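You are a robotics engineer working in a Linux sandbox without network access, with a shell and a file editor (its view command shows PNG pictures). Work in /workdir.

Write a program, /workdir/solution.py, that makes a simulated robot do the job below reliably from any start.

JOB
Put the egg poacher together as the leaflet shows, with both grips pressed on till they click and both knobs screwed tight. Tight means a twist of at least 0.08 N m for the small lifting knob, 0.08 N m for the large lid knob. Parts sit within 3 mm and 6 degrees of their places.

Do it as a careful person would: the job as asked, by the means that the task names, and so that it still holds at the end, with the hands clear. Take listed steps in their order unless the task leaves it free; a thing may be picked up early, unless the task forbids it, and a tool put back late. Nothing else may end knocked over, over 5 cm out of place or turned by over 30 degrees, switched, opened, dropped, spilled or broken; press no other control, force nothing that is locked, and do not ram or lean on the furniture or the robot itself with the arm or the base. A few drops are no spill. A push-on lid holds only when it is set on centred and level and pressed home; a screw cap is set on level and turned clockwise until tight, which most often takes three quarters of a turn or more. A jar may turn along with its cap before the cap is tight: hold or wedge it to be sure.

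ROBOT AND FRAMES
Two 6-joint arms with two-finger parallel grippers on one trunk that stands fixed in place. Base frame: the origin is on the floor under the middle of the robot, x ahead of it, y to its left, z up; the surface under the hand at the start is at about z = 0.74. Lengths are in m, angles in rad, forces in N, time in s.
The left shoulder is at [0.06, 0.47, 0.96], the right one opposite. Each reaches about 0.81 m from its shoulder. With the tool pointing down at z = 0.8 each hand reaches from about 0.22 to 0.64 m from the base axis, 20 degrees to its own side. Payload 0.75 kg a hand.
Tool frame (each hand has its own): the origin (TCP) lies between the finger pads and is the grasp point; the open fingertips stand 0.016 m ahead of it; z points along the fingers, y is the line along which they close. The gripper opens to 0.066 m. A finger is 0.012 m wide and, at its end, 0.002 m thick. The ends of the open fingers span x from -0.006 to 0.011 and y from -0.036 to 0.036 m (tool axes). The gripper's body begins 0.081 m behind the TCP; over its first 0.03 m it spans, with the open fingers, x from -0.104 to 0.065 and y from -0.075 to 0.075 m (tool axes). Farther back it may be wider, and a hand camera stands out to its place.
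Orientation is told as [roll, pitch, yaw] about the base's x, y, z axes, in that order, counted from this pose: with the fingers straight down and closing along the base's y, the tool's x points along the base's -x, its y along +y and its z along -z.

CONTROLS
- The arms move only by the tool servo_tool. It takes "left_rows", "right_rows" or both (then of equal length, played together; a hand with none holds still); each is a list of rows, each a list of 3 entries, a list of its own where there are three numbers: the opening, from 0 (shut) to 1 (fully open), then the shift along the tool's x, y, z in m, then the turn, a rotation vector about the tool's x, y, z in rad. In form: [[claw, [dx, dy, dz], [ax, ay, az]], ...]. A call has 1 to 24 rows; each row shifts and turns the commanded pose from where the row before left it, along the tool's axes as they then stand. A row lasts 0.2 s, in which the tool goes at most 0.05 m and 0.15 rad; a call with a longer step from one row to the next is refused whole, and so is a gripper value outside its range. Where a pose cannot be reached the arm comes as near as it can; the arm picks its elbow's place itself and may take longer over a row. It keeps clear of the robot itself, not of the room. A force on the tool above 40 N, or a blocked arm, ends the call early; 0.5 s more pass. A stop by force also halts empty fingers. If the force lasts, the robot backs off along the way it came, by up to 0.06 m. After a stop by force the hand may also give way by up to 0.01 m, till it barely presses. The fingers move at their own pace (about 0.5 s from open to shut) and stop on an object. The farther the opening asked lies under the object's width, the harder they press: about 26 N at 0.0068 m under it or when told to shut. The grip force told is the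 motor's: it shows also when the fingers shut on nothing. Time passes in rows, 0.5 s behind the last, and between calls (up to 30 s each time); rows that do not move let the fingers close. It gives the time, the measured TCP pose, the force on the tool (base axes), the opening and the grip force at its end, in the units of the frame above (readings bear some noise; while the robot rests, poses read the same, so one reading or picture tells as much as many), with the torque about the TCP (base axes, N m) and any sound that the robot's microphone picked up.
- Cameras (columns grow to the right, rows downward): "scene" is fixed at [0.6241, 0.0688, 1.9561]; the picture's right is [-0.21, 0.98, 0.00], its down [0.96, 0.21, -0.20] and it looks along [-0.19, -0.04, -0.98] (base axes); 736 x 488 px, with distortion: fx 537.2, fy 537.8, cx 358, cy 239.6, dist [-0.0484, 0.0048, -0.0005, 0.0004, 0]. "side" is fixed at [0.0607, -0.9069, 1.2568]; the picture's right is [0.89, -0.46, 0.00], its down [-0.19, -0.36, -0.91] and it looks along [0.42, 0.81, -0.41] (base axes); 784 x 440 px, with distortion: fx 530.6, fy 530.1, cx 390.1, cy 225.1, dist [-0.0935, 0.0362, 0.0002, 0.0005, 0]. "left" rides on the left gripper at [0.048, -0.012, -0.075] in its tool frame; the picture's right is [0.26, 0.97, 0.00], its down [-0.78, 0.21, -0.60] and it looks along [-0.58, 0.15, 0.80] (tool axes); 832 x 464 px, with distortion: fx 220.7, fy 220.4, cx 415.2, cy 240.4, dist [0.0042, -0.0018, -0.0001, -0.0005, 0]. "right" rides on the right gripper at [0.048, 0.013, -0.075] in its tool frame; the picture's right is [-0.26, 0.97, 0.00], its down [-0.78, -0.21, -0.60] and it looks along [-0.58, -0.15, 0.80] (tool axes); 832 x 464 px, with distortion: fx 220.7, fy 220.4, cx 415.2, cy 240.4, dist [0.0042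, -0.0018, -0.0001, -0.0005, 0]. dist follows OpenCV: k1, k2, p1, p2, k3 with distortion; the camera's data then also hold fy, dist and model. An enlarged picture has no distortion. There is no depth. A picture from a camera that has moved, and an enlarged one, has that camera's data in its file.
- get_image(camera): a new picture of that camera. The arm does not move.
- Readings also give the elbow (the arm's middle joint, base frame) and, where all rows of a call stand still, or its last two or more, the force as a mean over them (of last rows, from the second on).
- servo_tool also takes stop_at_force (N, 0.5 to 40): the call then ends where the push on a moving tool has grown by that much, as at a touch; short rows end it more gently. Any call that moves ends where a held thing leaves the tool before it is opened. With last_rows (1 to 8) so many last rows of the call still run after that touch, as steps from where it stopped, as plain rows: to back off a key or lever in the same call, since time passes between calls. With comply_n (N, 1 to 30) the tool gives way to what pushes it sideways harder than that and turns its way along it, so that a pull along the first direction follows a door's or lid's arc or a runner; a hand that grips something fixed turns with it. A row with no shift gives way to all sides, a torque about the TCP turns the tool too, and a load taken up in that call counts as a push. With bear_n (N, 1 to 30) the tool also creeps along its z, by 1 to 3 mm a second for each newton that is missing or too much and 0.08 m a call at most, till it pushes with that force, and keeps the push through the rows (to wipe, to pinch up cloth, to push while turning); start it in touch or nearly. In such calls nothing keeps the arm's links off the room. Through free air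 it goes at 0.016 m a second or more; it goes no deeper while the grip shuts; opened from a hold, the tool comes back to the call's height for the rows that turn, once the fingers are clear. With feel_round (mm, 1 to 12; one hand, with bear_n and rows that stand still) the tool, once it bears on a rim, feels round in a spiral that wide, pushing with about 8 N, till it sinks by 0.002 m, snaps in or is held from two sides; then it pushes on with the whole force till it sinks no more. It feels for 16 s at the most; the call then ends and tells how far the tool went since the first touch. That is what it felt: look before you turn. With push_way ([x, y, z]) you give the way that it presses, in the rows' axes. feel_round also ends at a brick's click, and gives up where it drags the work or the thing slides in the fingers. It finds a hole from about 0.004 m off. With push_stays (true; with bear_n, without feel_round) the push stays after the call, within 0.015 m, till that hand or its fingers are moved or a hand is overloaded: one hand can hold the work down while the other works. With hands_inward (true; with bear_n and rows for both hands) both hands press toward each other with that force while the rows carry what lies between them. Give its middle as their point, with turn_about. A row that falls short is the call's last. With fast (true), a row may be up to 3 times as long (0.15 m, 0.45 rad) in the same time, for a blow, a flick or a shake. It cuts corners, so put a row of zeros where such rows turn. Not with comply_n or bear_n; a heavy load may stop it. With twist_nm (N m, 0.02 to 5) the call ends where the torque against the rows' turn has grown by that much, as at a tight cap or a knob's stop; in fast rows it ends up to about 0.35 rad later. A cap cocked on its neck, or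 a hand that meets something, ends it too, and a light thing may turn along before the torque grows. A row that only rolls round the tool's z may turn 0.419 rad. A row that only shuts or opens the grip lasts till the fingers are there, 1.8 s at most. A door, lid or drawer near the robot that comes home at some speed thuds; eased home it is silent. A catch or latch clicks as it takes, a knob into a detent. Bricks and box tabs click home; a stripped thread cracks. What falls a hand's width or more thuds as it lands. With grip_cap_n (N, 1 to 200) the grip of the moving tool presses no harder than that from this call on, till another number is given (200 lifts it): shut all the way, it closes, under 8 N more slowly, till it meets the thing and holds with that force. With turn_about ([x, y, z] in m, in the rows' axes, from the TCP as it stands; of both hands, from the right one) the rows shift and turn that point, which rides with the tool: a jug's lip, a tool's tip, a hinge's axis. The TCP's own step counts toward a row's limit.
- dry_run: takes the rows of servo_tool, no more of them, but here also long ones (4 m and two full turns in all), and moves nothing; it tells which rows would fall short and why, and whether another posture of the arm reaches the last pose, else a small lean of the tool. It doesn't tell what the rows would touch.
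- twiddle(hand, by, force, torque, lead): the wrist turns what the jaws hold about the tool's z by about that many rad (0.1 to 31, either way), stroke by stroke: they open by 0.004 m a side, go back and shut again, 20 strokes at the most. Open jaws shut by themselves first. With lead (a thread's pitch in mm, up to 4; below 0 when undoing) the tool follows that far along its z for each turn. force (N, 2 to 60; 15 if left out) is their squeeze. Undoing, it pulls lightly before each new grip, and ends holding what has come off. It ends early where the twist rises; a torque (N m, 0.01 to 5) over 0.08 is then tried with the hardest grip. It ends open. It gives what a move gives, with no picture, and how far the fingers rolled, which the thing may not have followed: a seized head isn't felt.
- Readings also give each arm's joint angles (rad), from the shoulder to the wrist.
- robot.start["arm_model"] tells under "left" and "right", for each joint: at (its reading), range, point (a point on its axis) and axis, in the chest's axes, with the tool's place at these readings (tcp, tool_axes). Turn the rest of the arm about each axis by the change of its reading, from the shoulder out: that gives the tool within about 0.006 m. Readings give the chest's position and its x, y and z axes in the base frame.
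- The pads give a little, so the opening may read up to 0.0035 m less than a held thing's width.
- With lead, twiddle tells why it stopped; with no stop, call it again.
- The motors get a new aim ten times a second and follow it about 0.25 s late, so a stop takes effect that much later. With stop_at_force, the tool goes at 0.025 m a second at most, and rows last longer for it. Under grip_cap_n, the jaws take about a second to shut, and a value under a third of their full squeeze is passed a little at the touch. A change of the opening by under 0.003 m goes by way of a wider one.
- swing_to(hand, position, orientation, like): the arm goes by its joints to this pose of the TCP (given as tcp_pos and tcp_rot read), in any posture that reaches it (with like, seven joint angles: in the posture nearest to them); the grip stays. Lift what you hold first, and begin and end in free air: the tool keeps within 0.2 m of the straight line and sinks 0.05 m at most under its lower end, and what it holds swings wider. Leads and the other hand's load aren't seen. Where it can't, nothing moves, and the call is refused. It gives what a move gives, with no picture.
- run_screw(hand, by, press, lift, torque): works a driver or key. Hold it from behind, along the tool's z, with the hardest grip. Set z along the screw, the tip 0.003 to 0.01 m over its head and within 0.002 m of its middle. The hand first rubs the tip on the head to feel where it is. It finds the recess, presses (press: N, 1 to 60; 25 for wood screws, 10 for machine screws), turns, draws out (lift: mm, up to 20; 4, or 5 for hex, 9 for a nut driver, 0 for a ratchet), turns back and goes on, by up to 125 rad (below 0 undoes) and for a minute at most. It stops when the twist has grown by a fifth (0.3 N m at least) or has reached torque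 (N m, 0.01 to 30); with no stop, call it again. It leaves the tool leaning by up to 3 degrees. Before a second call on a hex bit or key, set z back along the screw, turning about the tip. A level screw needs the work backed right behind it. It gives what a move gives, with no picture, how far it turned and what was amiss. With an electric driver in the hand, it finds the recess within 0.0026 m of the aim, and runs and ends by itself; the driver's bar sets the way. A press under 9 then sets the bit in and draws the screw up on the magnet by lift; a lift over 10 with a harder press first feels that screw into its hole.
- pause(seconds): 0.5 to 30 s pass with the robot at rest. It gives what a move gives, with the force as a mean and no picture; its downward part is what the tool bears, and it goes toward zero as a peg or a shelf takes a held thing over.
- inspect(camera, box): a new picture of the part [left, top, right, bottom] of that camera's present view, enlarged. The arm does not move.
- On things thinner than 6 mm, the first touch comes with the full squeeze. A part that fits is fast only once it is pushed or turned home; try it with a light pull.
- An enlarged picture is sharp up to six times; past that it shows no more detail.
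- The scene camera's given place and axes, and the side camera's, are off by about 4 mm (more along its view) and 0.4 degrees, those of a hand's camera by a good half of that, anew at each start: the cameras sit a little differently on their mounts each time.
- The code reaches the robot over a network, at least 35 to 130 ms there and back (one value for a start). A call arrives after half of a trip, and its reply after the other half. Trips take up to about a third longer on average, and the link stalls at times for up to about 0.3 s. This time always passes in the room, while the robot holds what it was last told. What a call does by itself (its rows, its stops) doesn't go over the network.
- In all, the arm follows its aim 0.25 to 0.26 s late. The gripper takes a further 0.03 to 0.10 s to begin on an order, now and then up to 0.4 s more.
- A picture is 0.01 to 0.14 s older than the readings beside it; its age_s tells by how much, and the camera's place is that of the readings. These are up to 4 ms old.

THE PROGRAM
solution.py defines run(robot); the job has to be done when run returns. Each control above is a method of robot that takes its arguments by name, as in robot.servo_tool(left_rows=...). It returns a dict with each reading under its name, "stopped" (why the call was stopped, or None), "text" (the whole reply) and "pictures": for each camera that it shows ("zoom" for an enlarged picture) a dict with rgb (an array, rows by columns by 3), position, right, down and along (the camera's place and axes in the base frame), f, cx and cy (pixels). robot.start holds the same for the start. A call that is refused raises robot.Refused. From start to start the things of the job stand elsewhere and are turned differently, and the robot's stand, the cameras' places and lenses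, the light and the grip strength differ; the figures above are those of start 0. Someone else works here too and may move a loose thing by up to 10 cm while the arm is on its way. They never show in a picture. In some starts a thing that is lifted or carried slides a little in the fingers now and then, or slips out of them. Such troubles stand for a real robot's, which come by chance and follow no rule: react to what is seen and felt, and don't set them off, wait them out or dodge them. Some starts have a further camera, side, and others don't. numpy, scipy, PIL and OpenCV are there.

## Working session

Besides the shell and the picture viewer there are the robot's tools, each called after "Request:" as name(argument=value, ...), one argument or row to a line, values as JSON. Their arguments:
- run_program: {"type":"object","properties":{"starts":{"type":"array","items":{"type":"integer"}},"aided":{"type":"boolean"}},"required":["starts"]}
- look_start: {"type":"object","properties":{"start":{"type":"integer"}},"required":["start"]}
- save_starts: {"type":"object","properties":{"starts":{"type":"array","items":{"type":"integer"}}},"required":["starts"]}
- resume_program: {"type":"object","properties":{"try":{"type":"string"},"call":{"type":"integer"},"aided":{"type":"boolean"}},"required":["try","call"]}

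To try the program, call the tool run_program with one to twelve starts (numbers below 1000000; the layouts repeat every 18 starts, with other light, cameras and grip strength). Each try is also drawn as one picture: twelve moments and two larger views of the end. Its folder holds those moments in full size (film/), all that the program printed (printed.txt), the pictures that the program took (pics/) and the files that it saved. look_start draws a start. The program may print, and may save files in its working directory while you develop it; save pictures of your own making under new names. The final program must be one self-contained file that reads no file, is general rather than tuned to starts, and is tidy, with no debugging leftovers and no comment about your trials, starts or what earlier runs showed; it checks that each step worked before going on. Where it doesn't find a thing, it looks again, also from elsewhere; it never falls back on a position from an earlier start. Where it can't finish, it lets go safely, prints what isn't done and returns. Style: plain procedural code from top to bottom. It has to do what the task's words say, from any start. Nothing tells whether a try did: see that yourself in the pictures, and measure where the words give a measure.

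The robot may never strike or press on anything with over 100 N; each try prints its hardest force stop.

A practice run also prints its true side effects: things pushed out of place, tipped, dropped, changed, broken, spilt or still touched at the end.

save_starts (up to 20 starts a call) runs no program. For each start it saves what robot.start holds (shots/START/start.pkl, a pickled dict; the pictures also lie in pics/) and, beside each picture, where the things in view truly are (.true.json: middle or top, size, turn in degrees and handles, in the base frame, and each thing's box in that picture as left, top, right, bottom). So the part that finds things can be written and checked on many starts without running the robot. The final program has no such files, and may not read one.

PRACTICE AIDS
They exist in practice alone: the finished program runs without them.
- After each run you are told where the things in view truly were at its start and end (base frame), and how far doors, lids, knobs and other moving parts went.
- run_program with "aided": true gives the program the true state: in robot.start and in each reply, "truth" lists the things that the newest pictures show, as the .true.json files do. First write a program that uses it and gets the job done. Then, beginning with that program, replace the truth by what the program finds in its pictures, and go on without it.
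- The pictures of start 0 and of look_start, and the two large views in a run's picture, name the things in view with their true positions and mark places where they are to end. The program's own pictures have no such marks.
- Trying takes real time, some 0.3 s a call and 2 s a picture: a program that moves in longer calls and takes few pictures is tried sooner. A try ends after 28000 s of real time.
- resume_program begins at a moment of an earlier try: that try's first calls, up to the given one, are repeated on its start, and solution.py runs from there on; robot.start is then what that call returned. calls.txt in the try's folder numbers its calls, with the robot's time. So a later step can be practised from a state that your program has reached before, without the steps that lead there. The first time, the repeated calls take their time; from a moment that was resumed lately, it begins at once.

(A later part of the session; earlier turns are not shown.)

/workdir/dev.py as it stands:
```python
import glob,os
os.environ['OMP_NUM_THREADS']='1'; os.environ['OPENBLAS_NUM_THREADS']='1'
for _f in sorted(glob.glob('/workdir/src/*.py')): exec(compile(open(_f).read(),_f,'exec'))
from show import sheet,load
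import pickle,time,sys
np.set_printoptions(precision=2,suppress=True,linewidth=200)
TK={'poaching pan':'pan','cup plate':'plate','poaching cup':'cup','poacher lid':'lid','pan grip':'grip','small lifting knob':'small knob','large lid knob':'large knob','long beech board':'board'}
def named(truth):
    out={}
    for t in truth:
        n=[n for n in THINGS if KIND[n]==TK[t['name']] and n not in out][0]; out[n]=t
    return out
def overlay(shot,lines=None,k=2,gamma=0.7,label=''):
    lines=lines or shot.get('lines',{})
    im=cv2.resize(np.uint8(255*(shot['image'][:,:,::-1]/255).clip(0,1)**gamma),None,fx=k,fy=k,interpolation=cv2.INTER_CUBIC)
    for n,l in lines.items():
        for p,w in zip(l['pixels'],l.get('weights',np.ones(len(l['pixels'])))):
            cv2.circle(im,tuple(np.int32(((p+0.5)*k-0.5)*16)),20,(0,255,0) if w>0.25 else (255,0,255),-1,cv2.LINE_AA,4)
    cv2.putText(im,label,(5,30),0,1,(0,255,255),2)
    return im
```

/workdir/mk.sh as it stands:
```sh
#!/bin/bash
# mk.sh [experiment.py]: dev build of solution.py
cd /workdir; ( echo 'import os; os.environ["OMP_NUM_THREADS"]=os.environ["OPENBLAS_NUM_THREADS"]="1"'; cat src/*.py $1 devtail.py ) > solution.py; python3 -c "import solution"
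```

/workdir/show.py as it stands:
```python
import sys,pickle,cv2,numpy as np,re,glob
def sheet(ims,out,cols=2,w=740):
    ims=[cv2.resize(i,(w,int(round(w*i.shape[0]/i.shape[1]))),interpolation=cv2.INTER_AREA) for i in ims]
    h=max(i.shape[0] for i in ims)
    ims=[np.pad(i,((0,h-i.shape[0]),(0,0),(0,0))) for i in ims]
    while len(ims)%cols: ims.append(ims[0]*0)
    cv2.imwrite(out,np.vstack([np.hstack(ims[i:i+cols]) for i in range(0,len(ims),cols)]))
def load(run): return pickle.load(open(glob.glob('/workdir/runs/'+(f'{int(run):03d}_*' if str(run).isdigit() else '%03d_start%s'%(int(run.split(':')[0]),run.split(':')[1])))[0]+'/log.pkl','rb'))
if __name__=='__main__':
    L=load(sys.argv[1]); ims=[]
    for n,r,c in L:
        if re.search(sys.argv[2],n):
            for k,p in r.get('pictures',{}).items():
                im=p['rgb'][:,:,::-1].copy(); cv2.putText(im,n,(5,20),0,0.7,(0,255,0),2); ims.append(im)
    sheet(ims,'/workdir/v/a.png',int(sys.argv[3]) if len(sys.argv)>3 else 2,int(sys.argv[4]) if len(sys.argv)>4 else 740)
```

```bash
cd /workdir; cat runs/005*/dbg.txt | sed 's/  */ /g' | cut -c1-230
```

```text
[1 2s] obs left camera pan 0.79; plate 0.95; lid 0.72 d[-0.5 1.1 -0.1 -0. -0. -0. ]; small knob 0.87; large knob 0.84; grip 1 0.00; cup 1 0.93; cup 2 0.83; cup 3 0.87; cup 4 0.88; cup 5 0.78; left 0.72 d[-3.9 -5. 7.2 -0.9 -1.8 -0.
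[3 4s] obs left camera pan 0.76; plate 0.94; small knob 0.78; large knob 0.89; cup 1 0.98; cup 2 0.93; cup 3 0.96; cup 4 1.00; left 0.78 d[-1.4 2.3 -1. 0. 0.1 -0. ]
[5 8s] obs left camera pan 0.42; lid 0.84; small knob 0.52; large knob 0.61; grip 2 0.95; cup 2 0.35; cup 3 0.38; cup 4 0.81; cup 5 0.82; cup 6 0.68; left 0.77 d[ 1.1 0.8 -0.7 0.1 -0.2 0.1]
[8 16s] obs left camera pan 0.76; plate 0.91; cup 1 0.98; cup 2 0.91; cup 3 0.94; left 0.70 d[ 2.1 -2.8 0.2 0. -0.1 -0. ]
[8 16s] reach 0.5635415166547091
[9 20s] go0 err [-0.41 -4.83 -1.18 -0.12 0.04 -0.7 ] lag [-0.14 0.21 -0.6 -0.38 -0.2 0.77] F [-6.9, 6.9, 0.6] [0.0, 0.09, 0.04]
[10 20s] go1 err [-1.6 -0.44 -0.26 0.19 -0.11 0.36] lag [-0.4 0. -0.17 0.16 -0.27 -0.01] F [-7.2, 6.8, -1.1] [-0.03, -0.08, 0.06]
[11 22s] go2 err [-0.37 -0.19 0.13 -0.25 -0. -0.22] lag [-0.35 -1.09 0.87 -0.02 -0.75 -0.14] F [0.2, 0.8, -0.7] [-0.06, -0.04, -0.06]
[12 22s] go3 err [ 0.92 -0.26 1.74 -0.34 0.08 0.25] lag [-0.24 -1.99 1.25 -0.44 -0.77 0.25] F [9.0, -6.8, -0.3] [0.06, 0.02, 0.05]
[12 22s] reach 0.4419797393546451
[13 25s] go0 err [-0.8 -0.76 -4.19 0.78 0.48 0.1 ] lag [-0.46 -1.1 0.67 -0.17 -0.06 -0.67] F [4.5, -4.4, -2.2] [-0.01, -0.03, -0.07]
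[14 26s] go1 err [ 0.89 -0.42 -2.82 0.34 0.07 -0.59] lag [-0.49 0.39 -0.36 0.04 0.01 -0.22] F [-3.8, 4.7, -0.4] [-0.06, -0.04, -0.02]
[15 27s] go2 err [ 0.49 -0.26 0.01 -0.19 0.15 0.33] lag [-0.35 0.45 -0.47 -0.24 0.01 0.23] F [-4.1, 3.3, 0.8] [-0.02, 0.07, 0.06]
[16 28s] go3 err [ 0.09 1.22 0.42 -0.17 -0.08 0.22] lag [ 0.02 0.16 -0.09 -0.46 -0.28 0.18] F [-3.5, 4.0, -0.1] [-0.01, -0.05, 0.04]
[16 28s] reach 0.43835840359231165
[17 29s] go0 err [-1.52 1.84 -1.53 0.35 0.19 -0.04] lag [ 0.23 0.17 0.92 -0.34 -0.37 0.12] F [-0.3, -1.2, 2.1] [0.02, 0.01, 0.04]
[18 30s] go1 err [-0.13 -0.12 0.22 0.12 -0.01 -0.03] lag [ 0.17 0.19 0.83 -0.08 -0.22 -0.47] F [0.5, -0.4, 1.4] [-0.02, 0.01, 0.0]
[19 31s] go2 err [-0.72 -1.3 0.53 -0.23 0.2 -0.95] lag [-0.12 0.18 0.05 -0.29 -0.03 0.15] F [-1.1, 1.0, 0.5] [0.04, 0.05, -0.02]
[20 32s] go3 err [-0.72 1.33 -1.39 0.2 -0.1 0.31] lag [-0.16 0.15 -0.23 -0.2 -0.23 0.15] F [-3.0, 4.1, 0.2] [-0.02, -0.1, 0.04]
[20 32s] reach 0.5977259076585613
[21 34s] go0 err [ 1.75 5.74 1.52 0.12 -0.11 0.04] lag [ 0.31 -2.48 4.72 -0.26 -2.54 0.71] F [-1.6, 1.5, 1.3] [0.07, 0.04, 0.05]
[22 36s] go1 err [ 5.08 -3.7 15.38 -1.14 -1.29 0.15] lag [ 0.34 -2.64 1.43 -0.22 -1.19 0.53] F [3.6, -3.4, -1.9] [0.03, 0.08, 0.03]
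[23 36s] go2 err [-2.5 2.22 -9.67 0.72 0.8 0.21] lag [ 0.31 -2.2 3.22 -0.09 -2. -0.2 ] F [-6.6, 5.6, -1.5] [0.0, -0.1, -0.03]
[24 37s] go3 err [-1.19 -0.65 -3.51 0.27 0.14 -0.47] lag [ 0.22 -2.82 3.92 0.02 -2.14 -0.28] F [0.7, -0.6, -0.3] [-0.09, -0.04, -0.07]
[24 37s] reach 0.2569943384590408
[25 41s] go0 err [11.76 2.1 3.97 0.99 1.33 -0.04] lag [ 0.13 -0.78 0.39 1.38 0.72 -1.34] F [3.7, 0.1, -1.3] [0.02, -0.02, -0.04]
[26 42s] go1 err [ 2.71 -1.28 0.87 -0.31 -0.48 -0.15] lag [-0.14 0.13 -0.54 0.98 0.58 -0.94] F [-3.6, 1.1, -0.3] [-0.06, -0.02, -0.03]
[27 43s] go2 err [ 0.13 -0.3 0.11 -0.06 -0.05 0.08] lag [-0.16 0.11 -0.54 0.74 0.42 -0.48] F [-3.6, 0.4, 0.4] [0.01, 0.04, 0.04]
[28 44s] go3 err [-0.16 -0.21 -0. 0. 0.05 0.08] lag [-0.21 0.11 -0.55 0.74 0.47 -0.61] F [-2.5, -0.1, 0.3] [0.03, 0.0, -0.04]
[29 50s] pause err [-1.25 -0.01 -0.63 -0.03 0.21 0.07] lag [-0.14 0.13 -0.39 0.68 0.46 -0.49] F [-2.5, 0.4, 0.4] [0.02, -0.02, 0.03]
[33 56s] above err [ 1.35 -1.08 1.29 -0.14 -0.39 -0.46] lag [ 0.32 0.29 -0.28 0.05 -0.05 -0. ] F [-4.6, 2.4, 1.2] [0.05, -0.08, -0.08]
[34 58s] down err [ 0.75 -0.69 1.38 -0.12 -0.34 -0.46] lag [ 0.33 0.46 -0.13 0.05 -0.31 0.01] F [-4.5, 2.2, 3.4] [0.09, 0.04, -0.06]
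[35 59s] down err [ 0.35 -0.49 1.37 -0.07 -0.24 -0.46] lag [ 0.33 0.7 -0.11 0.04 -0.46 0.02] F [-5.0, 2.5, 7.3] [0.06, 0.04, -0.06]
[36 60s] down err [-0.25 -0.2 1.66 -0.07 -0.24 -0.46] lag [ 0.32 0.82 0.08 0.03 -0.77 0.02] F [-6.3, 3.1, 10.7] [0.08, 0.09, -0.03]
[37 61s] down err [-0.55 -0.2 1.76 -0.04 -0.19 -0.46] lag [ 0.31 1.06 0.1 0.03 -0.96 0. ] F [-6.3, 4.7, 14.1] [0.05, 0.07, -0.04]
[38 62s] down err [-1.15 0.3 1.94 0.02 -0.09 -0.57] lag [ 0.32 1.24 0.2 0.02 -1.13 0.14] F [-10.7, 5.5, 17.7] [0.02, -0.04, -0.05]
[39 63s] down err [-1.25 0.3 1.94 0.02 -0.09 -0.57] lag [ 0.32 1.48 0.22 0.02 -1.39 0.14] F [-9.4, 5.2, 19.9] [0.09, 0.13, -0.09]
[40 65s] F5 err [-0. -0.11 0. 0.09 -0.05 0.11] lag [ 0.26 1.97 0.48 0.2 -1.43 -0.13] F [-11.2, 6.3, 24.7] [-0.01, -0.02, 0.06]
[41 66s] F10 err [-0.1 -0.24 -0.09 0.24 -0.13 0.11] lag [ 0.16 2.47 0.76 0.46 -1.49 -0.36] F [-8.4, 3.9, 28.4] [0.14, 0.17, 0.09]
[42 68s] F20 err [-0.3 -0.34 -0.09 0.19 -0.1 0.11] lag [ 0.17 3.41 1.35 0.46 -1.62 -0.31] F [-7.9, 3.5, 38.4] [0.13, 0.21, 0.06]
[43 68s] >> servo_tool stopped in row 1 (left hand): the force on the tool passed its limit at 41 N (the readings are from after the stop); the commanded pose is now the measured one ['stops so far: 1, the hardest at 41 N', 'stopp
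[43 69s] F20 err [ 1.3 1.93 -0.3 0.11 -0.12 0.51] lag [0. 0. 0. 0. 0. 0.] F [-1.0, 1.0, 0.2] [-0.03, -0.03, 0.0]
[44 69s] >> servo_tool None ['stops so far: 1, the hardest at 41 N']
[44 71s] F10 err [-0.9 2. -0.15 0.48 0.33 0.29] lag [ 0.37 2.47 0.76 0.43 -0.98 -0.31] F [-6.1, 1.4, 26.2] [0.2, 0.34, -0.08]
[45 71s] >> servo_tool None ['stops so far: 1, the hardest at 41 N']
[45 73s] F0 err [-0.9 2.1 -0.15 0.49 0.33 -0. ] lag [ 0.38 1.5 0.22 0.36 -0.88 -0.03] F [-8.6, 3.2, 18.4] [0.06, 0.15, -0.03]
[46 73s] >> servo_tool None ['stops so far: 1, the hardest at 41 N']
[46 74s] up err [-2.1 -5.51 9.73 -0.27 -0.12 -0.29] lag [-0.29 -0.56 0.1 0.27 0.28 -0.25] F [2.7, -1.3, -1.2] [-0.05, -0.04, -0.03]
[47 74s] >> servo_tool None ['stops so far: 1, the hardest at 41 N']
[48 76s] >> servo_tool None ['stops so far: 1, the hardest at 41 N']
[49 77s] >> servo_tool None ['stops so far: 1, the hardest at 41 N']
[50 78s] >> servo_tool None ['stops so far: 1, the hardest at 41 N']
[50 79s] above err [-0.7 1.14 -0.62 -0.02 0.18 0.03] lag [-0.18 0.79 0.46 -1.72 -0.21 2.09] F [0.1, 0.2, 4.7] [0.06, 0.08, 0.03]
[51 79s] >> servo_tool None ['stops so far: 1, the hardest at 41 N']
[51 80s] down err [-1.2 1.33 -0.54 0.17 0.34 0.08] lag [-0.25 1.08 0.39 -1.07 -0.16 1.38] F [-1.7, 0.5, 9.1] [0.03, 0.1, 0.06]
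[52 80s] >> servo_tool None ['stops so far: 1, the hardest at 41 N']
[52 81s] down err [-1.8 1.41 -0.45 0.19 0.52 0.34] lag [-0.31 1.36 0.37 -0.57 -0.22 0.56] F [-3.3, 2.1, 13.0] [0.06, 0.13, 0.02]
[53 81s] >> servo_tool None ['stops so far: 1, the hardest at 41 N']
[53 82s] down err [-2.79 2.19 -0.39 0.51 0.81 0.41] lag [-0.37 1.58 0.34 0.21 0.02 -0.26] F [-6.3, 3.1, 16.4] [0.09, 0.17, 0.01]
[54 82s] >> servo_tool None ['stops so far: 1, the hardest at 41 N']
[54 83s] down err [-3.47 2.9 -0.41 0.7 1.03 0.44] lag [-0.36 1.85 0.32 0.39 0.07 -0.43] F [-5.6, 4.0, 18.6] [0.1, 0.16, 0.05]
[55 83s] >> servo_tool None ['stops so far: 1, the hardest at 41 N']
[55 84s] down err [-4.14 3.12 -0.43 0.76 1.26 0.53] lag [-0.38 2.13 0.29 0.35 0.05 -0.52] F [-7.8, 5.2, 21.1] [0.08, 0.13, 0.0]
[56 84s] >> servo_tool None ['stops so far: 1, the hardest at 41 N']
[56 86s] down err [-4.92 3.52 -0.45 0.99 1.46 0.47] lag [-0.42 2.4 0.25 0.74 0.12 -0.84] F [-7.8, 4.3, 23.0] [0.11, 0.15, -0.02]
[57 86s] >> servo_tool None ['stops so far: 1, the hardest at 41 N']
[57 87s] F5 err [-0.31 -0.11 0. 0.05 -0.15 -0.35] lag [-0.43 2.84 0.7 0.63 0.54 -0.47] F [-6.9, 3.1, 25.7] [-0.03, -0.01, -0.06]
[58 87s] >> servo_tool None ['stops so far: 1, the hardest at 41 N']
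[58 89s] F10 err [-0.36 -0.19 -0. 0.07 -0.16 -0.05] lag [-0.53 3.33 1.01 2. 1.25 -2.27] F [-5.3, 2.4, 31.3] [0.04, 0.05, -0.01]
[59 89s] >> servo_tool None ['stops so far: 1, the hardest at 41 N']
[59 91s] F20 err [-0.5 -0.39 -0.18 -0.29 -0.37 -0.45] lag [-0.37 4.27 1.92 -0.32 1.82 0.23] F [-0.9, 0.3, 31.7] [-0.19, -0.17, -0.07]
[60 91s] >> servo_tool None ['stops so far: 1, the hardest at 41 N']
[60 93s] F20 err [-0.48 -0.35 -0.27 -0.37 -0.33 -0.49] lag [-0.3 4.28 1.93 -1.15 1.77 1.11] F [-1.4, 0.1, 33.7] [-0.17, -0.17, -0.04]
[61 93s] >> servo_tool None ['stops so far: 1, the hardest at 41 N']
[61 95s] F10 err [-0.41 -0.01 -0.08 -0.27 -0.31 -0.22] lag [-0.36 3.29 1.27 0.28 0.66 -0.37] F [-5.8, 2.4, 31.2] [0.11, 0.16, 0.01]
[62 95s] >> servo_tool None ['stops so far: 1, the hardest at 41 N']
[62 97s] F0 err [-1.74 0.95 -0.02 0.01 0.18 -0.16] lag [-0.34 2.19 0.6 -0.66 0.09 0.7 ] F [-5.4, 4.1, 22.4] [0.12, 0.2, -0.01]
[63 97s] >> servo_tool None ['stops so far: 1, the hardest at 41 N']
[63 98s] up err [ 5.13 -2.23 9.9 -0.69 -1.04 0.57] lag [-0.11 0.22 0.87 0.23 0.46 -0.36] F [4.9, -3.1, 3.2] [-0.05, -0.03, 0.02]
[64 98s] >> servo_tool None ['stops so far: 1, the hardest at 41 N']
[65 100s] >> servo_tool None ['stops so far: 1, the hardest at 41 N']
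[66 101s] >> servo_tool None ['stops so far: 1, the hardest at 41 N']
[67 102s] >> servo_tool None ['stops so far: 1, the hardest at 41 N']
[67 103s] above err [ 0.07 -0.47 0.35 -0.11 -0.18 -0.04] lag [-0.66 0.57 -0.44 -0.03 -0.09 -0.37] F [-3.9, 3.1, 0.7] [-0.04, -0.1, -0.03]
[68 103s] >> servo_tool None ['stops so far: 1, the hardest at 41 N']
[68 104s] down err [-0.53 -0.08 0.65 -0.06 -0.21 0.02] lag [-0.65 0.66 -0.22 -0.08 -0.41 -0.27] F [-3.7, 2.1, 2.3] [0.01, 0.0, 0.0]
[69 104s] >> servo_tool None ['stops so far: 1, the hardest at 41 N']
[69 105s] down err [-0.83 0.12 0.75 -0.01 -0.24 -0.04] lag [-0.67 0.86 -0.15 -0.09 -0.65 -0.12] F [-4.4, 2.5, 6.2] [0.03, 0.07, -0.04]
[70 105s] >> servo_tool None ['stops so far: 1, the hardest at 41 N']
[70 106s] down err [-1.32 0.81 1.04 0.18 -0.14 -0.16] lag [-0.67 1.05 -0.16 0.08 -0.68 -0.1 ] F [-5.5, 3.6, 8.3] [0.05, 0.09, -0.06]
[71 106s] >> servo_tool None ['stops so far: 1, the hardest at 41 N']
[71 108s] down err [-1.82 1.3 1.03 0.33 -0.09 -0.27] lag [-0.69 1.27 -0.13 0.21 -0.82 -0.03] F [-5.3, 3.6, 12.1] [0.05, 0.11, 0.01]
[72 108s] >> servo_tool None ['stops so far: 1, the hardest at 41 N']
[72 109s] down err [-2.02 1.1 1.13 0.38 0.01 -0.16] lag [-0.72 1.53 -0.18 0.16 -0.96 -0.1 ] F [-7.6, 4.3, 14.5] [0.04, 0.07, 0.0]
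[73 109s] >> servo_tool None ['stops so far: 1, the hardest at 41 N']
[73 110s] down err [-2.61 1.99 0.92 0.51 0.01 -0.27] lag [-0.69 1.72 -0.04 0.24 -1.2 0.1 ] F [-5.7, 4.9, 17.1] [0.04, 0.15, -0.06]
[74 110s] >> servo_tool None ['stops so far: 1, the hardest at 41 N']
[74 112s] F5 err [-0.43 -0.15 0.24 -0.46 0.5 0.7 ] lag [-0.47 2.23 0.3 1.24 -1.34 0.02] F [-8.6, 4.1, 24.5] [-0.05, 0.08, 0.08]
[75 112s] >> servo_tool None ['stops so far: 1, the hardest at 41 N']
[75 113s] F10 err [-0.46 -0.07 0.18 -1.11 1.12 1.92] lag [-0.1 2.79 0.7 1.88 -1.59 -0.16] F [-10.3, 3.3, 30.9] [-0.09, 0.06, 0.11]
[76 113s] >> servo_tool stopped in row 5 (left hand): the force on the tool passed its limit at 44 N (the readings are from after the stop); the commanded pose is now the measured one ['stops so far: 2, the hardest at 44 N', 'stop
[76 115s] F20 err [ 0.1 0.95 -0.51 -1.93 1.79 3.31] lag [0. 0. 0. 0. 0. 0.] F [-0.9, 1.1, 3.7] [-0.02, -0.09, -0.06]
[77 115s] >> servo_tool stopped in row 13 (left hand): the force on the tool passed its limit at 49 N (the readings are from after the stop); the commanded pose is now the measured one ['stops so far: 3, the hardest at 49 N', 'sto
[77 118s] F20 err [-0.03 1.13 -0.58 -2.56 2.29 3.67] lag [0. 0. 0. 0. 0. 0.] F [-0.8, 1.2, 3.9] [0.04, -0.06, 0.02]
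[78 118s] >> servo_tool None ['stops so far: 3, the hardest at 49 N']
[78 121s] F10 err [-1.79 0.41 -0.05 -1.73 2.13 2.74] lag [ 0.29 2.98 0.71 0.9 -0.98 -0.15] F [-7.4, 3.2, 30.1] [0.07, 0.2, -0.09]
[79 121s] >> servo_tool None ['stops so far: 3, the hardest at 49 N']
[79 123s] F0 err [-2.91 1.2 0.01 0.04 0.82 0.3 ] lag [-0.57 1.63 0.27 0.11 -0.69 -0.2 ] F [-3.5, 4.9, 17.1] [0.06, 0.19, -0.05]
[80 123s] >> servo_tool None ['stops so far: 3, the hardest at 49 N']
[80 124s] up err [ 1.39 -0.77 9.81 -0.49 -0.37 -0.57] lag [-0.49 -0.34 0.7 0.25 0.31 -0.37] F [5.0, -1.6, 0.0] [-0.03, -0.13, -0.02]
[81 124s] >> servo_tool stopped in row 3 (left hand): the force on the tool changed by as much as was asked; the commanded pose now lies on the row's line, as far along as the tool got ['stops so far: 3, the hardest at 49 N', "sto
[81 125s] stopat err [ 0.4 0.1 -0.09 0.02 -0.08 -0. ] lag [0. 0. 0. 0. 0. 0.] F [-1.2, -0.4, 0.6] [0.0, -0.07, -0.04]
[82 125s] >> servo_tool None ['stops so far: 3, the hardest at 49 N']
[82 126s] hold err [ 0.5 0. -0.08 -0. -0.13 0.05] lag [-0. -0.02 0.04 -0.05 -0.09 0. ] F [-1.2, -0.1, 0.0] [-0.05, -0.07, -0.01]
[83 126s] >> servo_tool None ['stops so far: 3, the hardest at 49 N']
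[83 130s] bear err [-1.19 0.77 0.1 0.38 0.12 0.05] lag [-0.09 -0.18 0.24 0.34 0.08 -0.43] F [-4.8, 2.7, 10.9] [0.0, 0.08, -0.04]
[84 130s] >> servo_tool None ['stops so far: 3, the hardest at 49 N']
[84 131s] hold err [-1.29 0.87 0.09 0.38 0.25 0.11] lag [-0.06 -0.14 0.19 0.33 0.2 -0.51] F [-5.3, 2.7, 11.4] [0.03, 0.07, -0.05]
[85 131s] >> servo_tool None ['stops so far: 3, the hardest at 49 N']
[85 132s] up err [ 0.73 -1.18 9.5 -0.55 -0.35 -0.31] lag [-0.27 -2.05 0.11 0.29 1.13 -0.8 ] F [5.1, -1.7, -2.0] [0.0, -0.02, 0.01]
[86 132s] >> servo_tool None ['stops so far: 3, the hardest at 49 N']
[86 133s] up err [ 0.9 -0.24 0.56 -0.01 -0.12 0.24] lag [-0.26 -2.09 0.03 0.12 1.03 -0.51] F [4.4, -1.1, -3.4] [0.01, -0.01, 0.0]
[87 133s] >> servo_tool None ['stops so far: 3, the hardest at 49 N']
[87 134s] up err [-0. 0.47 0.21 0.06 0.23 -0.04] lag [-0.2 -2. -0.16 0.2 1.26 -1.09] F [3.8, -0.9, -1.7] [0.04, -0.05, -0.09]
[87 134s] END real 201 cpu 2
```

```bash
cd /workdir && ls && ls runs && wc -l src/*.py devtail.py e1.py dev.py show.py mk.sh
```

```text
b.txt
ba.pkl
ba.py
crop.py
dev.py
devtail.py
e1.py
fing.pkl
fing.py
kin.py
mk.sh
mont.py
pics
runs
shots
show.py
solution.py
src
start0
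t1.py
t2.py
t3.py
t4.py
t4b.py
t4c.py
t5.py
t6.py
tri.py
v
xlib.py
002_start6
003_start5
004_start0
004_start5
004_start6
005_start6
   96 src/a_base.py
  168 src/b_shapes.py
   54 src/c_arm.py
  142 src/d_filter.py
  242 src/e_vision.py
   78 src/f_motion.py
   59 devtail.py
   26 e1.py
   20 dev.py
   15 show.py
    3 mk.sh
  903 total
```

```bash
cd /workdir && cat src/a_base.py src/b_shapes.py src/c_arm.py
```

```text
"""Puts the egg poacher together: grips, cup plate, lifting knob, six cups, lid, lid knob.

The parts are found by fitting their outlines to pictures. One Kalman filter holds the poses of the parts and
cameras and the errors of both arms, so that every picture from a hand also tells where that hand truly is.
"""
import itertools

import cv2
import numpy as np
from scipy.spatial.transform import Rotation

cv2.setNumThreads(1)

MM = 0.001
DEG = np.pi / 180
UP = np.array([0.0, 0.0, 1.0])
HANDS = ("left", "right")
SIDE = {"left": 1, "right": -1}
OTHER = {"left": "right", "right": "left"}
TABLE_Z = 0.740
BOARD_Z = 0.752


# ---------------------------------------------------------------- poses

def turn(vector):
    return cv2.Rodrigues(np.asarray(vector, float))[0]


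def turn_z(angle):
    return turn([0, 0, angle])


def turn_vector(matrix):
    return Rotation.from_matrix(matrix).as_rotvec()


def frame(place=(0, 0, 0), axes=np.eye(3)):
    pose = np.eye(4)
    pose[:3, :3], pose[:3, 3] = axes, place
    return pose


def inverse(pose):
    return frame(-pose[:3, :3].T @ pose[:3, 3], pose[:3, :3].T)


def carry(pose, points):
    return np.asarray(points) @ pose[:3, :3].T + pose[:3, 3]


def nudged(pose, change):
    """The pose shifted by change[:3] and turned about its own origin by change[3:]."""
    return frame(pose[:3, 3] + change[:3], turn(change[3:]) @ pose[:3, :3])


def shifted(pose, shift):
    return frame(pose[:3, 3] + shift, pose[:3, :3])


def gap(pose, goal):
    """The change that nudges pose to goal."""
    return np.r_[goal[:3, 3] - pose[:3, 3], turn_vector(goal[:3, :3] @ pose[:3, :3].T)]


def lever(offset):
    """Maps a small change at one point of a body to the same change at a point that lies offset away."""
    matrix = np.eye(6)
    matrix[:3, 3:] = [[0, offset[2], -offset[1]], [-offset[2], 0, offset[0]], [offset[1], -offset[0], 0]]
    return matrix


def length(vectors):
    return np.linalg.norm(vectors, axis=-1)


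def unit(vectors):
    return vectors / np.maximum(length(vectors), 1e-12)[..., None]


def wrapped(angle, period=2 * np.pi):
    return (angle + period / 2) % period - period / 2


def heading(pose):
    return np.arctan2(pose[1, 0] - pose[0, 1], pose[0, 0] + pose[1, 1])


def tilt(pose):
    return np.arccos(np.clip(pose[2, 2], -1, 1))


def level(pose):
    return frame(pose[:3, 3], turn_z(heading(pose)))


# ---------------------------------------------------------------- shapes (given in mm)

def lathe(profile, sharp=(), at=(0, 0), holes=()):
    """A turned surface. The profile (radius, height) runs up the outside; sharp lists corners that show as lines."""
    points = np.array(profile, float) * MM
    steps = np.diff(points, axis=0)
    return {"points": points, "normals": unit(np.c_[steps[:, 1], -steps[:, 0]]), "sharp": sharp,
            "at": np.array([*at, 0.0]) * MM, "holes": holes}


BLOCK_SIGNS = np.array(list(itertools.product((-1, 1), repeat=3)))
BLOCK_FACES = [np.flatnonzero(BLOCK_SIGNS[:, axis] == sign) for axis in range(3) for sign in (-1, 1)]
BLOCK_EDGES = [(*np.intersect1d(BLOCK_FACES[a], BLOCK_FACES[b]), a, b)
               for a, b in itertools.combinations(range(6), 2) if a // 2 != b // 2]


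def block(corners, rounding=0.0, tracked=True):
    """A solid with six faces, swollen by the rounding; its corners come in the order of BLOCK_SIGNS."""
    corners = np.array(corners, float) * MM
    middles = np.array([corners[face].mean(0) for face in BLOCK_FACES])
    normals = unit(np.array([np.cross(corners[f[3]] - corners[f[0]], corners[f[2]] - corners[f[1]])
                             for f in BLOCK_FACES]))
    normals *= np.sign(np.sum(normals * (middles - corners.mean(0)), 1))[:, None]
    return {"corners": corners, "normals": normals, "offsets": np.sum(normals * middles, 1),
            "rounding": rounding * MM, "tracked": tracked}


def box(middle, size, rounding=0.0, tracked=True):
    return block(np.array(middle) + BLOCK_SIGNS * (np.array(size) / 2 - rounding), rounding, tracked)


def shape(lathes=(), blocks=(), tint=None):
    points = [part["at"] + [r, 0, z] for part in lathes for r, z in part["points"]]
    points += [corner for part in blocks for corner in part["corners"]]
    middle = UP * (np.max(points, 0) + np.min(points, 0)) / 2
    return {"lathes": lathes, "blocks": blocks, "tint": tint, "middle": middle,
            "radius": length(np.array(points) - middle).max() + 3 * MM}


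FINGER_BLADE = [(-18.3, 4.6, -31.4), (-1.55, 0, 15.5), (-18.3, 19.8, -31.4), (-1.55, 1.9, 15.5),
                (18.4, 4.6, -31.4), (8.35, 0, 15.5), (18.4, 19.8, -31.4), (8.35, 1.9, 15.5)]


def fingers(width):
    """The shape of a hand's fingers in its tool frame."""
    half, blocks = width / MM / 2, [box((0, 0, -80), (40, 160, 20), tracked=False)]
    for side in (-1, 1):
        blocks += [block((np.array(FINGER_BLADE) + [0, half, 0]) * [1, side, 1]),
                   box((15, side * (half + 15), -44), (20, 21, 20), tracked=False),
                   box((-3, side * (half + 16), -52), (46, 22, 38), tracked=False)]
    return shape(blocks=blocks)


HOLE_RADIUS = 30.4
HOLE_ANGLES = np.radians(range(30, 360, 60))
HOLES = [(76 * np.cos(angle), 76 * np.sin(angle)) for angle in HOLE_ANGLES]
SHAPES = {
    "board": shape(blocks=[box((0, 0, 6), (900, 350, 12), 2.5)]),
    "pan": shape([lathe([(0, 0), (106.5, 0), (112.6, 6), (112.6, 43), (119.8, 45), (119.8, 62), (124, 63.7), (124, 64),
                         (118.8, 64), (117.8, 48.5), (109.6, 48.5), (109.6, 7), (105, 3), (0, 3)], sharp=(7, 8, 10))],
                 [part for side in (-1, 1) for part in (box((side * 139.3, 0, 50.2), (46, 53.9, 3.4), 0.6),
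                                                        box((side * 149.7, 0, 57), (5.4, 39.8, 13), 0.8))]),
    "plate": shape([lathe([(0, 0), (115.3, 0), (115.3, 2.9), (9.8, 2.9), (9.8, 14.2), (8.8, 15.2), (2.9, 15.2),
                           (2.9, 24), (2, 25), (0, 25)], sharp=(2,), holes=HOLES)]
                   + [lathe([(HOLE_RADIUS + 0.1, 2.9), (HOLE_RADIUS, 2.9), (HOLE_RADIUS, 0), (HOLE_RADIUS + 0.1, 0)],
                            sharp=(1,), at=at) for at in HOLES]),
    "lid": shape([lathe([(113, 0), (116, 0), (116, 8), (123.9, 9.2), (123.9, 9.6), (115.7, 11.6), (115.7, 21.1),
                         (112.7, 21.3), (113, 0), (116, 0)], sharp=(4, 6, 7)),
                  lathe([(0, 48.2), (10.8, 48.2), (10.8, 59.8), (9.8, 60.8), (2.9, 60.8), (2.9, 68.8), (2, 69.8),
                         (0, 69.8)])]),
    "cup": shape([lathe([(0, 0), (16.7, 0), (23.3, 6), (28, 17), (29, 27.3), (34.9, 27.3), (34.9, 29.1), (27.4, 29.1),
                         (25.5, 17), (21, 7), (16, 2), (0, 2)], sharp=(6, 7))],
                 [box((31, 0, 37.9), (3.7, 15.8, 20), 1)], "yellow"),
    "grip": shape(blocks=[box((0, 0, 11), (26, 70, 22), 4.2)], tint="red"),
    "small knob": shape([lathe([(0, 0), (9, 0), (9, 4.6), (13, 10.2), (13, 23), (10, 26), (0, 26)], sharp=(5,))],
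                        tint="red"),
    "large knob": shape([lathe([(0, 0), (10.5, 0), (10.5, 5), (20, 10.4), (20, 24.8), (17, 28), (0, 28)], sharp=(5,))]),
}


def spread(start, end, spacing):
    count = int(np.clip(length(end - start) / spacing, 1, 40))
    return start + (np.arange(count)[:, None] + 0.5) / count * (end - start)


def lathe_lines(part, eye, spacing):
    """Yields points, directions and outward normals of the lines that show from the eye, and which are outline."""
    points, normals, eye = part["points"], part["normals"], eye - part["at"]
    for index in range(1, len(points) - 1):
        (radius, height), before, after = points[index], normals[index - 1], normals[index]
        if before[0] * after[1] - before[1] * after[0] <= 0:
            continue
        angles = np.linspace(0, 2 * np.pi, int(np.clip(2 * np.pi * radius / spacing, 6, 240)), endpoint=False)
        out = np.c_[np.cos(angles), np.sin(angles), 0 * angles]
        faces = [n[0] * (out @ eye - radius) + n[1] * (eye[2] - height) > 0 for n in (before, after)]
        outline = faces[0] != faces[1]
        shown = faces[0] | faces[1] if index in part["sharp"] else outline
        out, mean = out[shown], unit(before + after)
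        yield (part["at"] + radius * out + height * UP, out[:, [1, 0, 2]] * [-1, 1, 0], mean[0] * out + mean[1] * UP,
               outline[shown])
    for start, end, normal in zip(points, points[1:], normals):
        if normal[0] < 0.1 or length(end - start) < 3 * MM:
            continue
        cosine = (start[0] + normal[1] * (start[1] - eye[2]) / normal[0]) / max(length(eye[:2]), 1e-9)
        for sign in (-1, 1) if abs(cosine) < 0.95 else ():
            angle = np.arctan2(eye[1], eye[0]) + sign * np.arccos(cosine)
            out = np.array([np.cos(angle), np.sin(angle), 0])
            low, high = start[0] * out + start[1] * UP, end[0] * out + end[1] * UP
            yield part["at"] + spread(low, high, spacing), unit(high - low), normal[0] * out + normal[1] * UP, True


def block_lines(part, eye, spacing):
    faces = part["normals"] @ eye > part["offsets"] + part["rounding"]
    for first, second, a, b in BLOCK_EDGES if part["tracked"] else ():
        if faces[a] != faces[b]:
            start, end = part["corners"][first], part["corners"][second]
            out = unit(np.cross(end - start, start - eye))
            out *= np.sign(out @ (part["normals"][a] + part["normals"][b]))
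            yield spread(start, end, spacing) + part["rounding"] * out, unit(end - start), out, True


def shape_lines(form, eye, spacing):
    pieces = [piece for part in form["lathes"] for piece in lathe_lines(part, eye, spacing)]
    pieces += [piece for part in form["blocks"] for piece in block_lines(part, eye, spacing / 2)]
    points, ways, outs = (np.concatenate([np.broadcast_to(p[k], p[0].shape) for p in pieces]) for k in range(3))
    return points, ways, outs, np.concatenate([np.broadcast_to(p[3], len(p[0])) for p in pieces])


def lathe_hides(part, eye, rays):
    eye = eye - part["at"]
    (r0, z0), (r1, z1) = part["points"][:-1].T, part["points"][1:].T
    flat = z0 == z1
    slope = (r1 - r0) / np.where(flat, 1, z1 - z0)
    base, rise = r0 + slope * (eye[2] - z0), slope * rays[:, 2:]
    a = np.sum(rays[:, :2] ** 2, 1)[:, None] - rise ** 2
    b = (rays[:, :2] @ eye[:2])[:, None] - base * rise
    with np.errstate(invalid="ignore", divide="ignore"):
        root = np.sqrt(b * b - a * (eye[:2] @ eye[:2] - base ** 2))
        part_way = np.stack([(-b - root) / a, (-b + root) / a])
        heights = eye[2] + part_way * rays[:, 2:]
        walls = (part_way > 0) & (part_way < 1) & ((heights - z0) * (heights - z1) < 0)
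        part_way = (z0[flat] - eye[2]) / rays[:, 2:]
        spots = eye[:2] + part_way[..., None] * rays[:, None, :2]
        floors = (part_way > 0) & (part_way < 1) & ((length(spots) - r0[flat]) * (length(spots) - r1[flat]) < 0)
        for hole in part["holes"]:
            floors &= length(spots - np.array(hole) * MM) > HOLE_RADIUS * MM
    return walls.any((0, 2)) | floors.any(1)


def block_hides(part, eye, rays, margin):
    room = part["offsets"] + 0.6 * part["rounding"] + margin - part["normals"] @ eye
    pace = rays @ part["normals"].T
    part_way = room / np.where(pace == 0, 1e-12, pace)
    return np.where(pace < 0, part_way, 0).max(1).clip(0) < np.where(pace >= 0, part_way, 1).min(1).clip(max=1)


def shape_hides(form, eye, points, margin=0.0):
    """Which points the shape hides from the eye; all in the shape's frame."""
    rays = points - eye
    nearest = np.clip(rays @ (form["middle"] - eye) / np.sum(rays ** 2, 1), 0, 1)
    hidden = length(eye + nearest[:, None] * rays - form["middle"]) < form["radius"]
    if hidden.any():
        rays = rays[hidden]
        hidden[hidden] = np.any([lathe_hides(part, eye, rays) for part in form["lathes"]]
                                + [block_hides(part, eye, rays, margin) for part in form["blocks"]], axis=0)
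    return hidden


# ---------------------------------------------------------------- the arms' geometry

FULL_OPENING = 0.066
TOOL_DOWN = np.diag([-1.0, 1.0, -1.0])
SHOULDER = {hand: np.array([0.06, 0.47 * SIDE[hand], 0.96]) for hand in HANDS}
UPPER_ARM = np.array([0.0596, 0.0, 0.3])
FOREARM = 0.3
WRIST_TO_TCP = 0.1997
JOINT_AXES = np.eye(3)[[2, 1, 1, 2, 1, 2]]
JOINT_LINKS = np.array([0 * UP, UPPER_ARM, FOREARM * UP, 0 * UP, 0 * UP, WRIST_TO_TCP * UP])
JOINT_LOW = np.array([-3.054, -1.815, 0.035, -3.054, -1.833, -3.054])
JOINT_HIGH = np.array([3.054, 1.222, 3.107, 3.054, 2.199, 3.054])


def read_pose(reading, hand):
    axes = Rotation.from_euler("xyz", reading[hand + "_tcp_rot"]).as_matrix() @ TOOL_DOWN
    return frame(reading[hand + "_tcp_pos"], axes)


def read_joints(reading, hand):
    return solve_arm(hand, read_pose(reading, hand))


def arm_chain(hand, joints):
    """A point on each joint's axis, the axes, and the tool's pose."""
    place, axes, points, ways = SHOULDER[hand], np.eye(3), [], []
    for angle, axis, link in zip(joints, JOINT_AXES, JOINT_LINKS):
        points.append(place)
        ways.append(axes @ axis)
        axes = axes @ turn(angle * axis)
        place = place + axes @ link
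    return np.array(points), np.array(ways), frame(place, axes)


def arm_jacobian(hand, joints):
    points, ways, tool = arm_chain(hand, joints)
    return np.c_[np.cross(ways, tool[:3, 3] - points), ways].T


def wrist_offset(hand, pose):
    return pose[:3, 3] - WRIST_TO_TCP * pose[:3, 2] - SHOULDER[hand]


def solve_arm(hand, pose):
    """The joint angles for a tool pose, with the elbow up; the arm is stretched toward what it cannot reach."""
    wrist, upper = wrist_offset(hand, pose), length(UPPER_ARM)
    bend = np.arccos(np.clip((wrist @ wrist - upper ** 2 - FOREARM ** 2) / (2 * upper * FOREARM), -1, 1))
    slant = np.arctan2(length(wrist[:2]), wrist[2]) - np.arctan2(FOREARM * np.sin(bend), upper + FOREARM * np.cos(bend))
    waist, crank = np.arctan2(wrist[1], wrist[0]), np.arctan2(UPPER_ARM[0], UPPER_ARM[2])
    rest = (turn_z(waist) @ turn([0, slant + bend, 0])).T @ pose[:3, :3]
    return np.array([waist, slant - crank, bend + crank, np.arctan2(rest[1, 2], rest[0, 2]),
                     np.arccos(np.clip(rest[2, 2], -1, 1)), np.arctan2(rest[2, 1], -rest[2, 0])])
```

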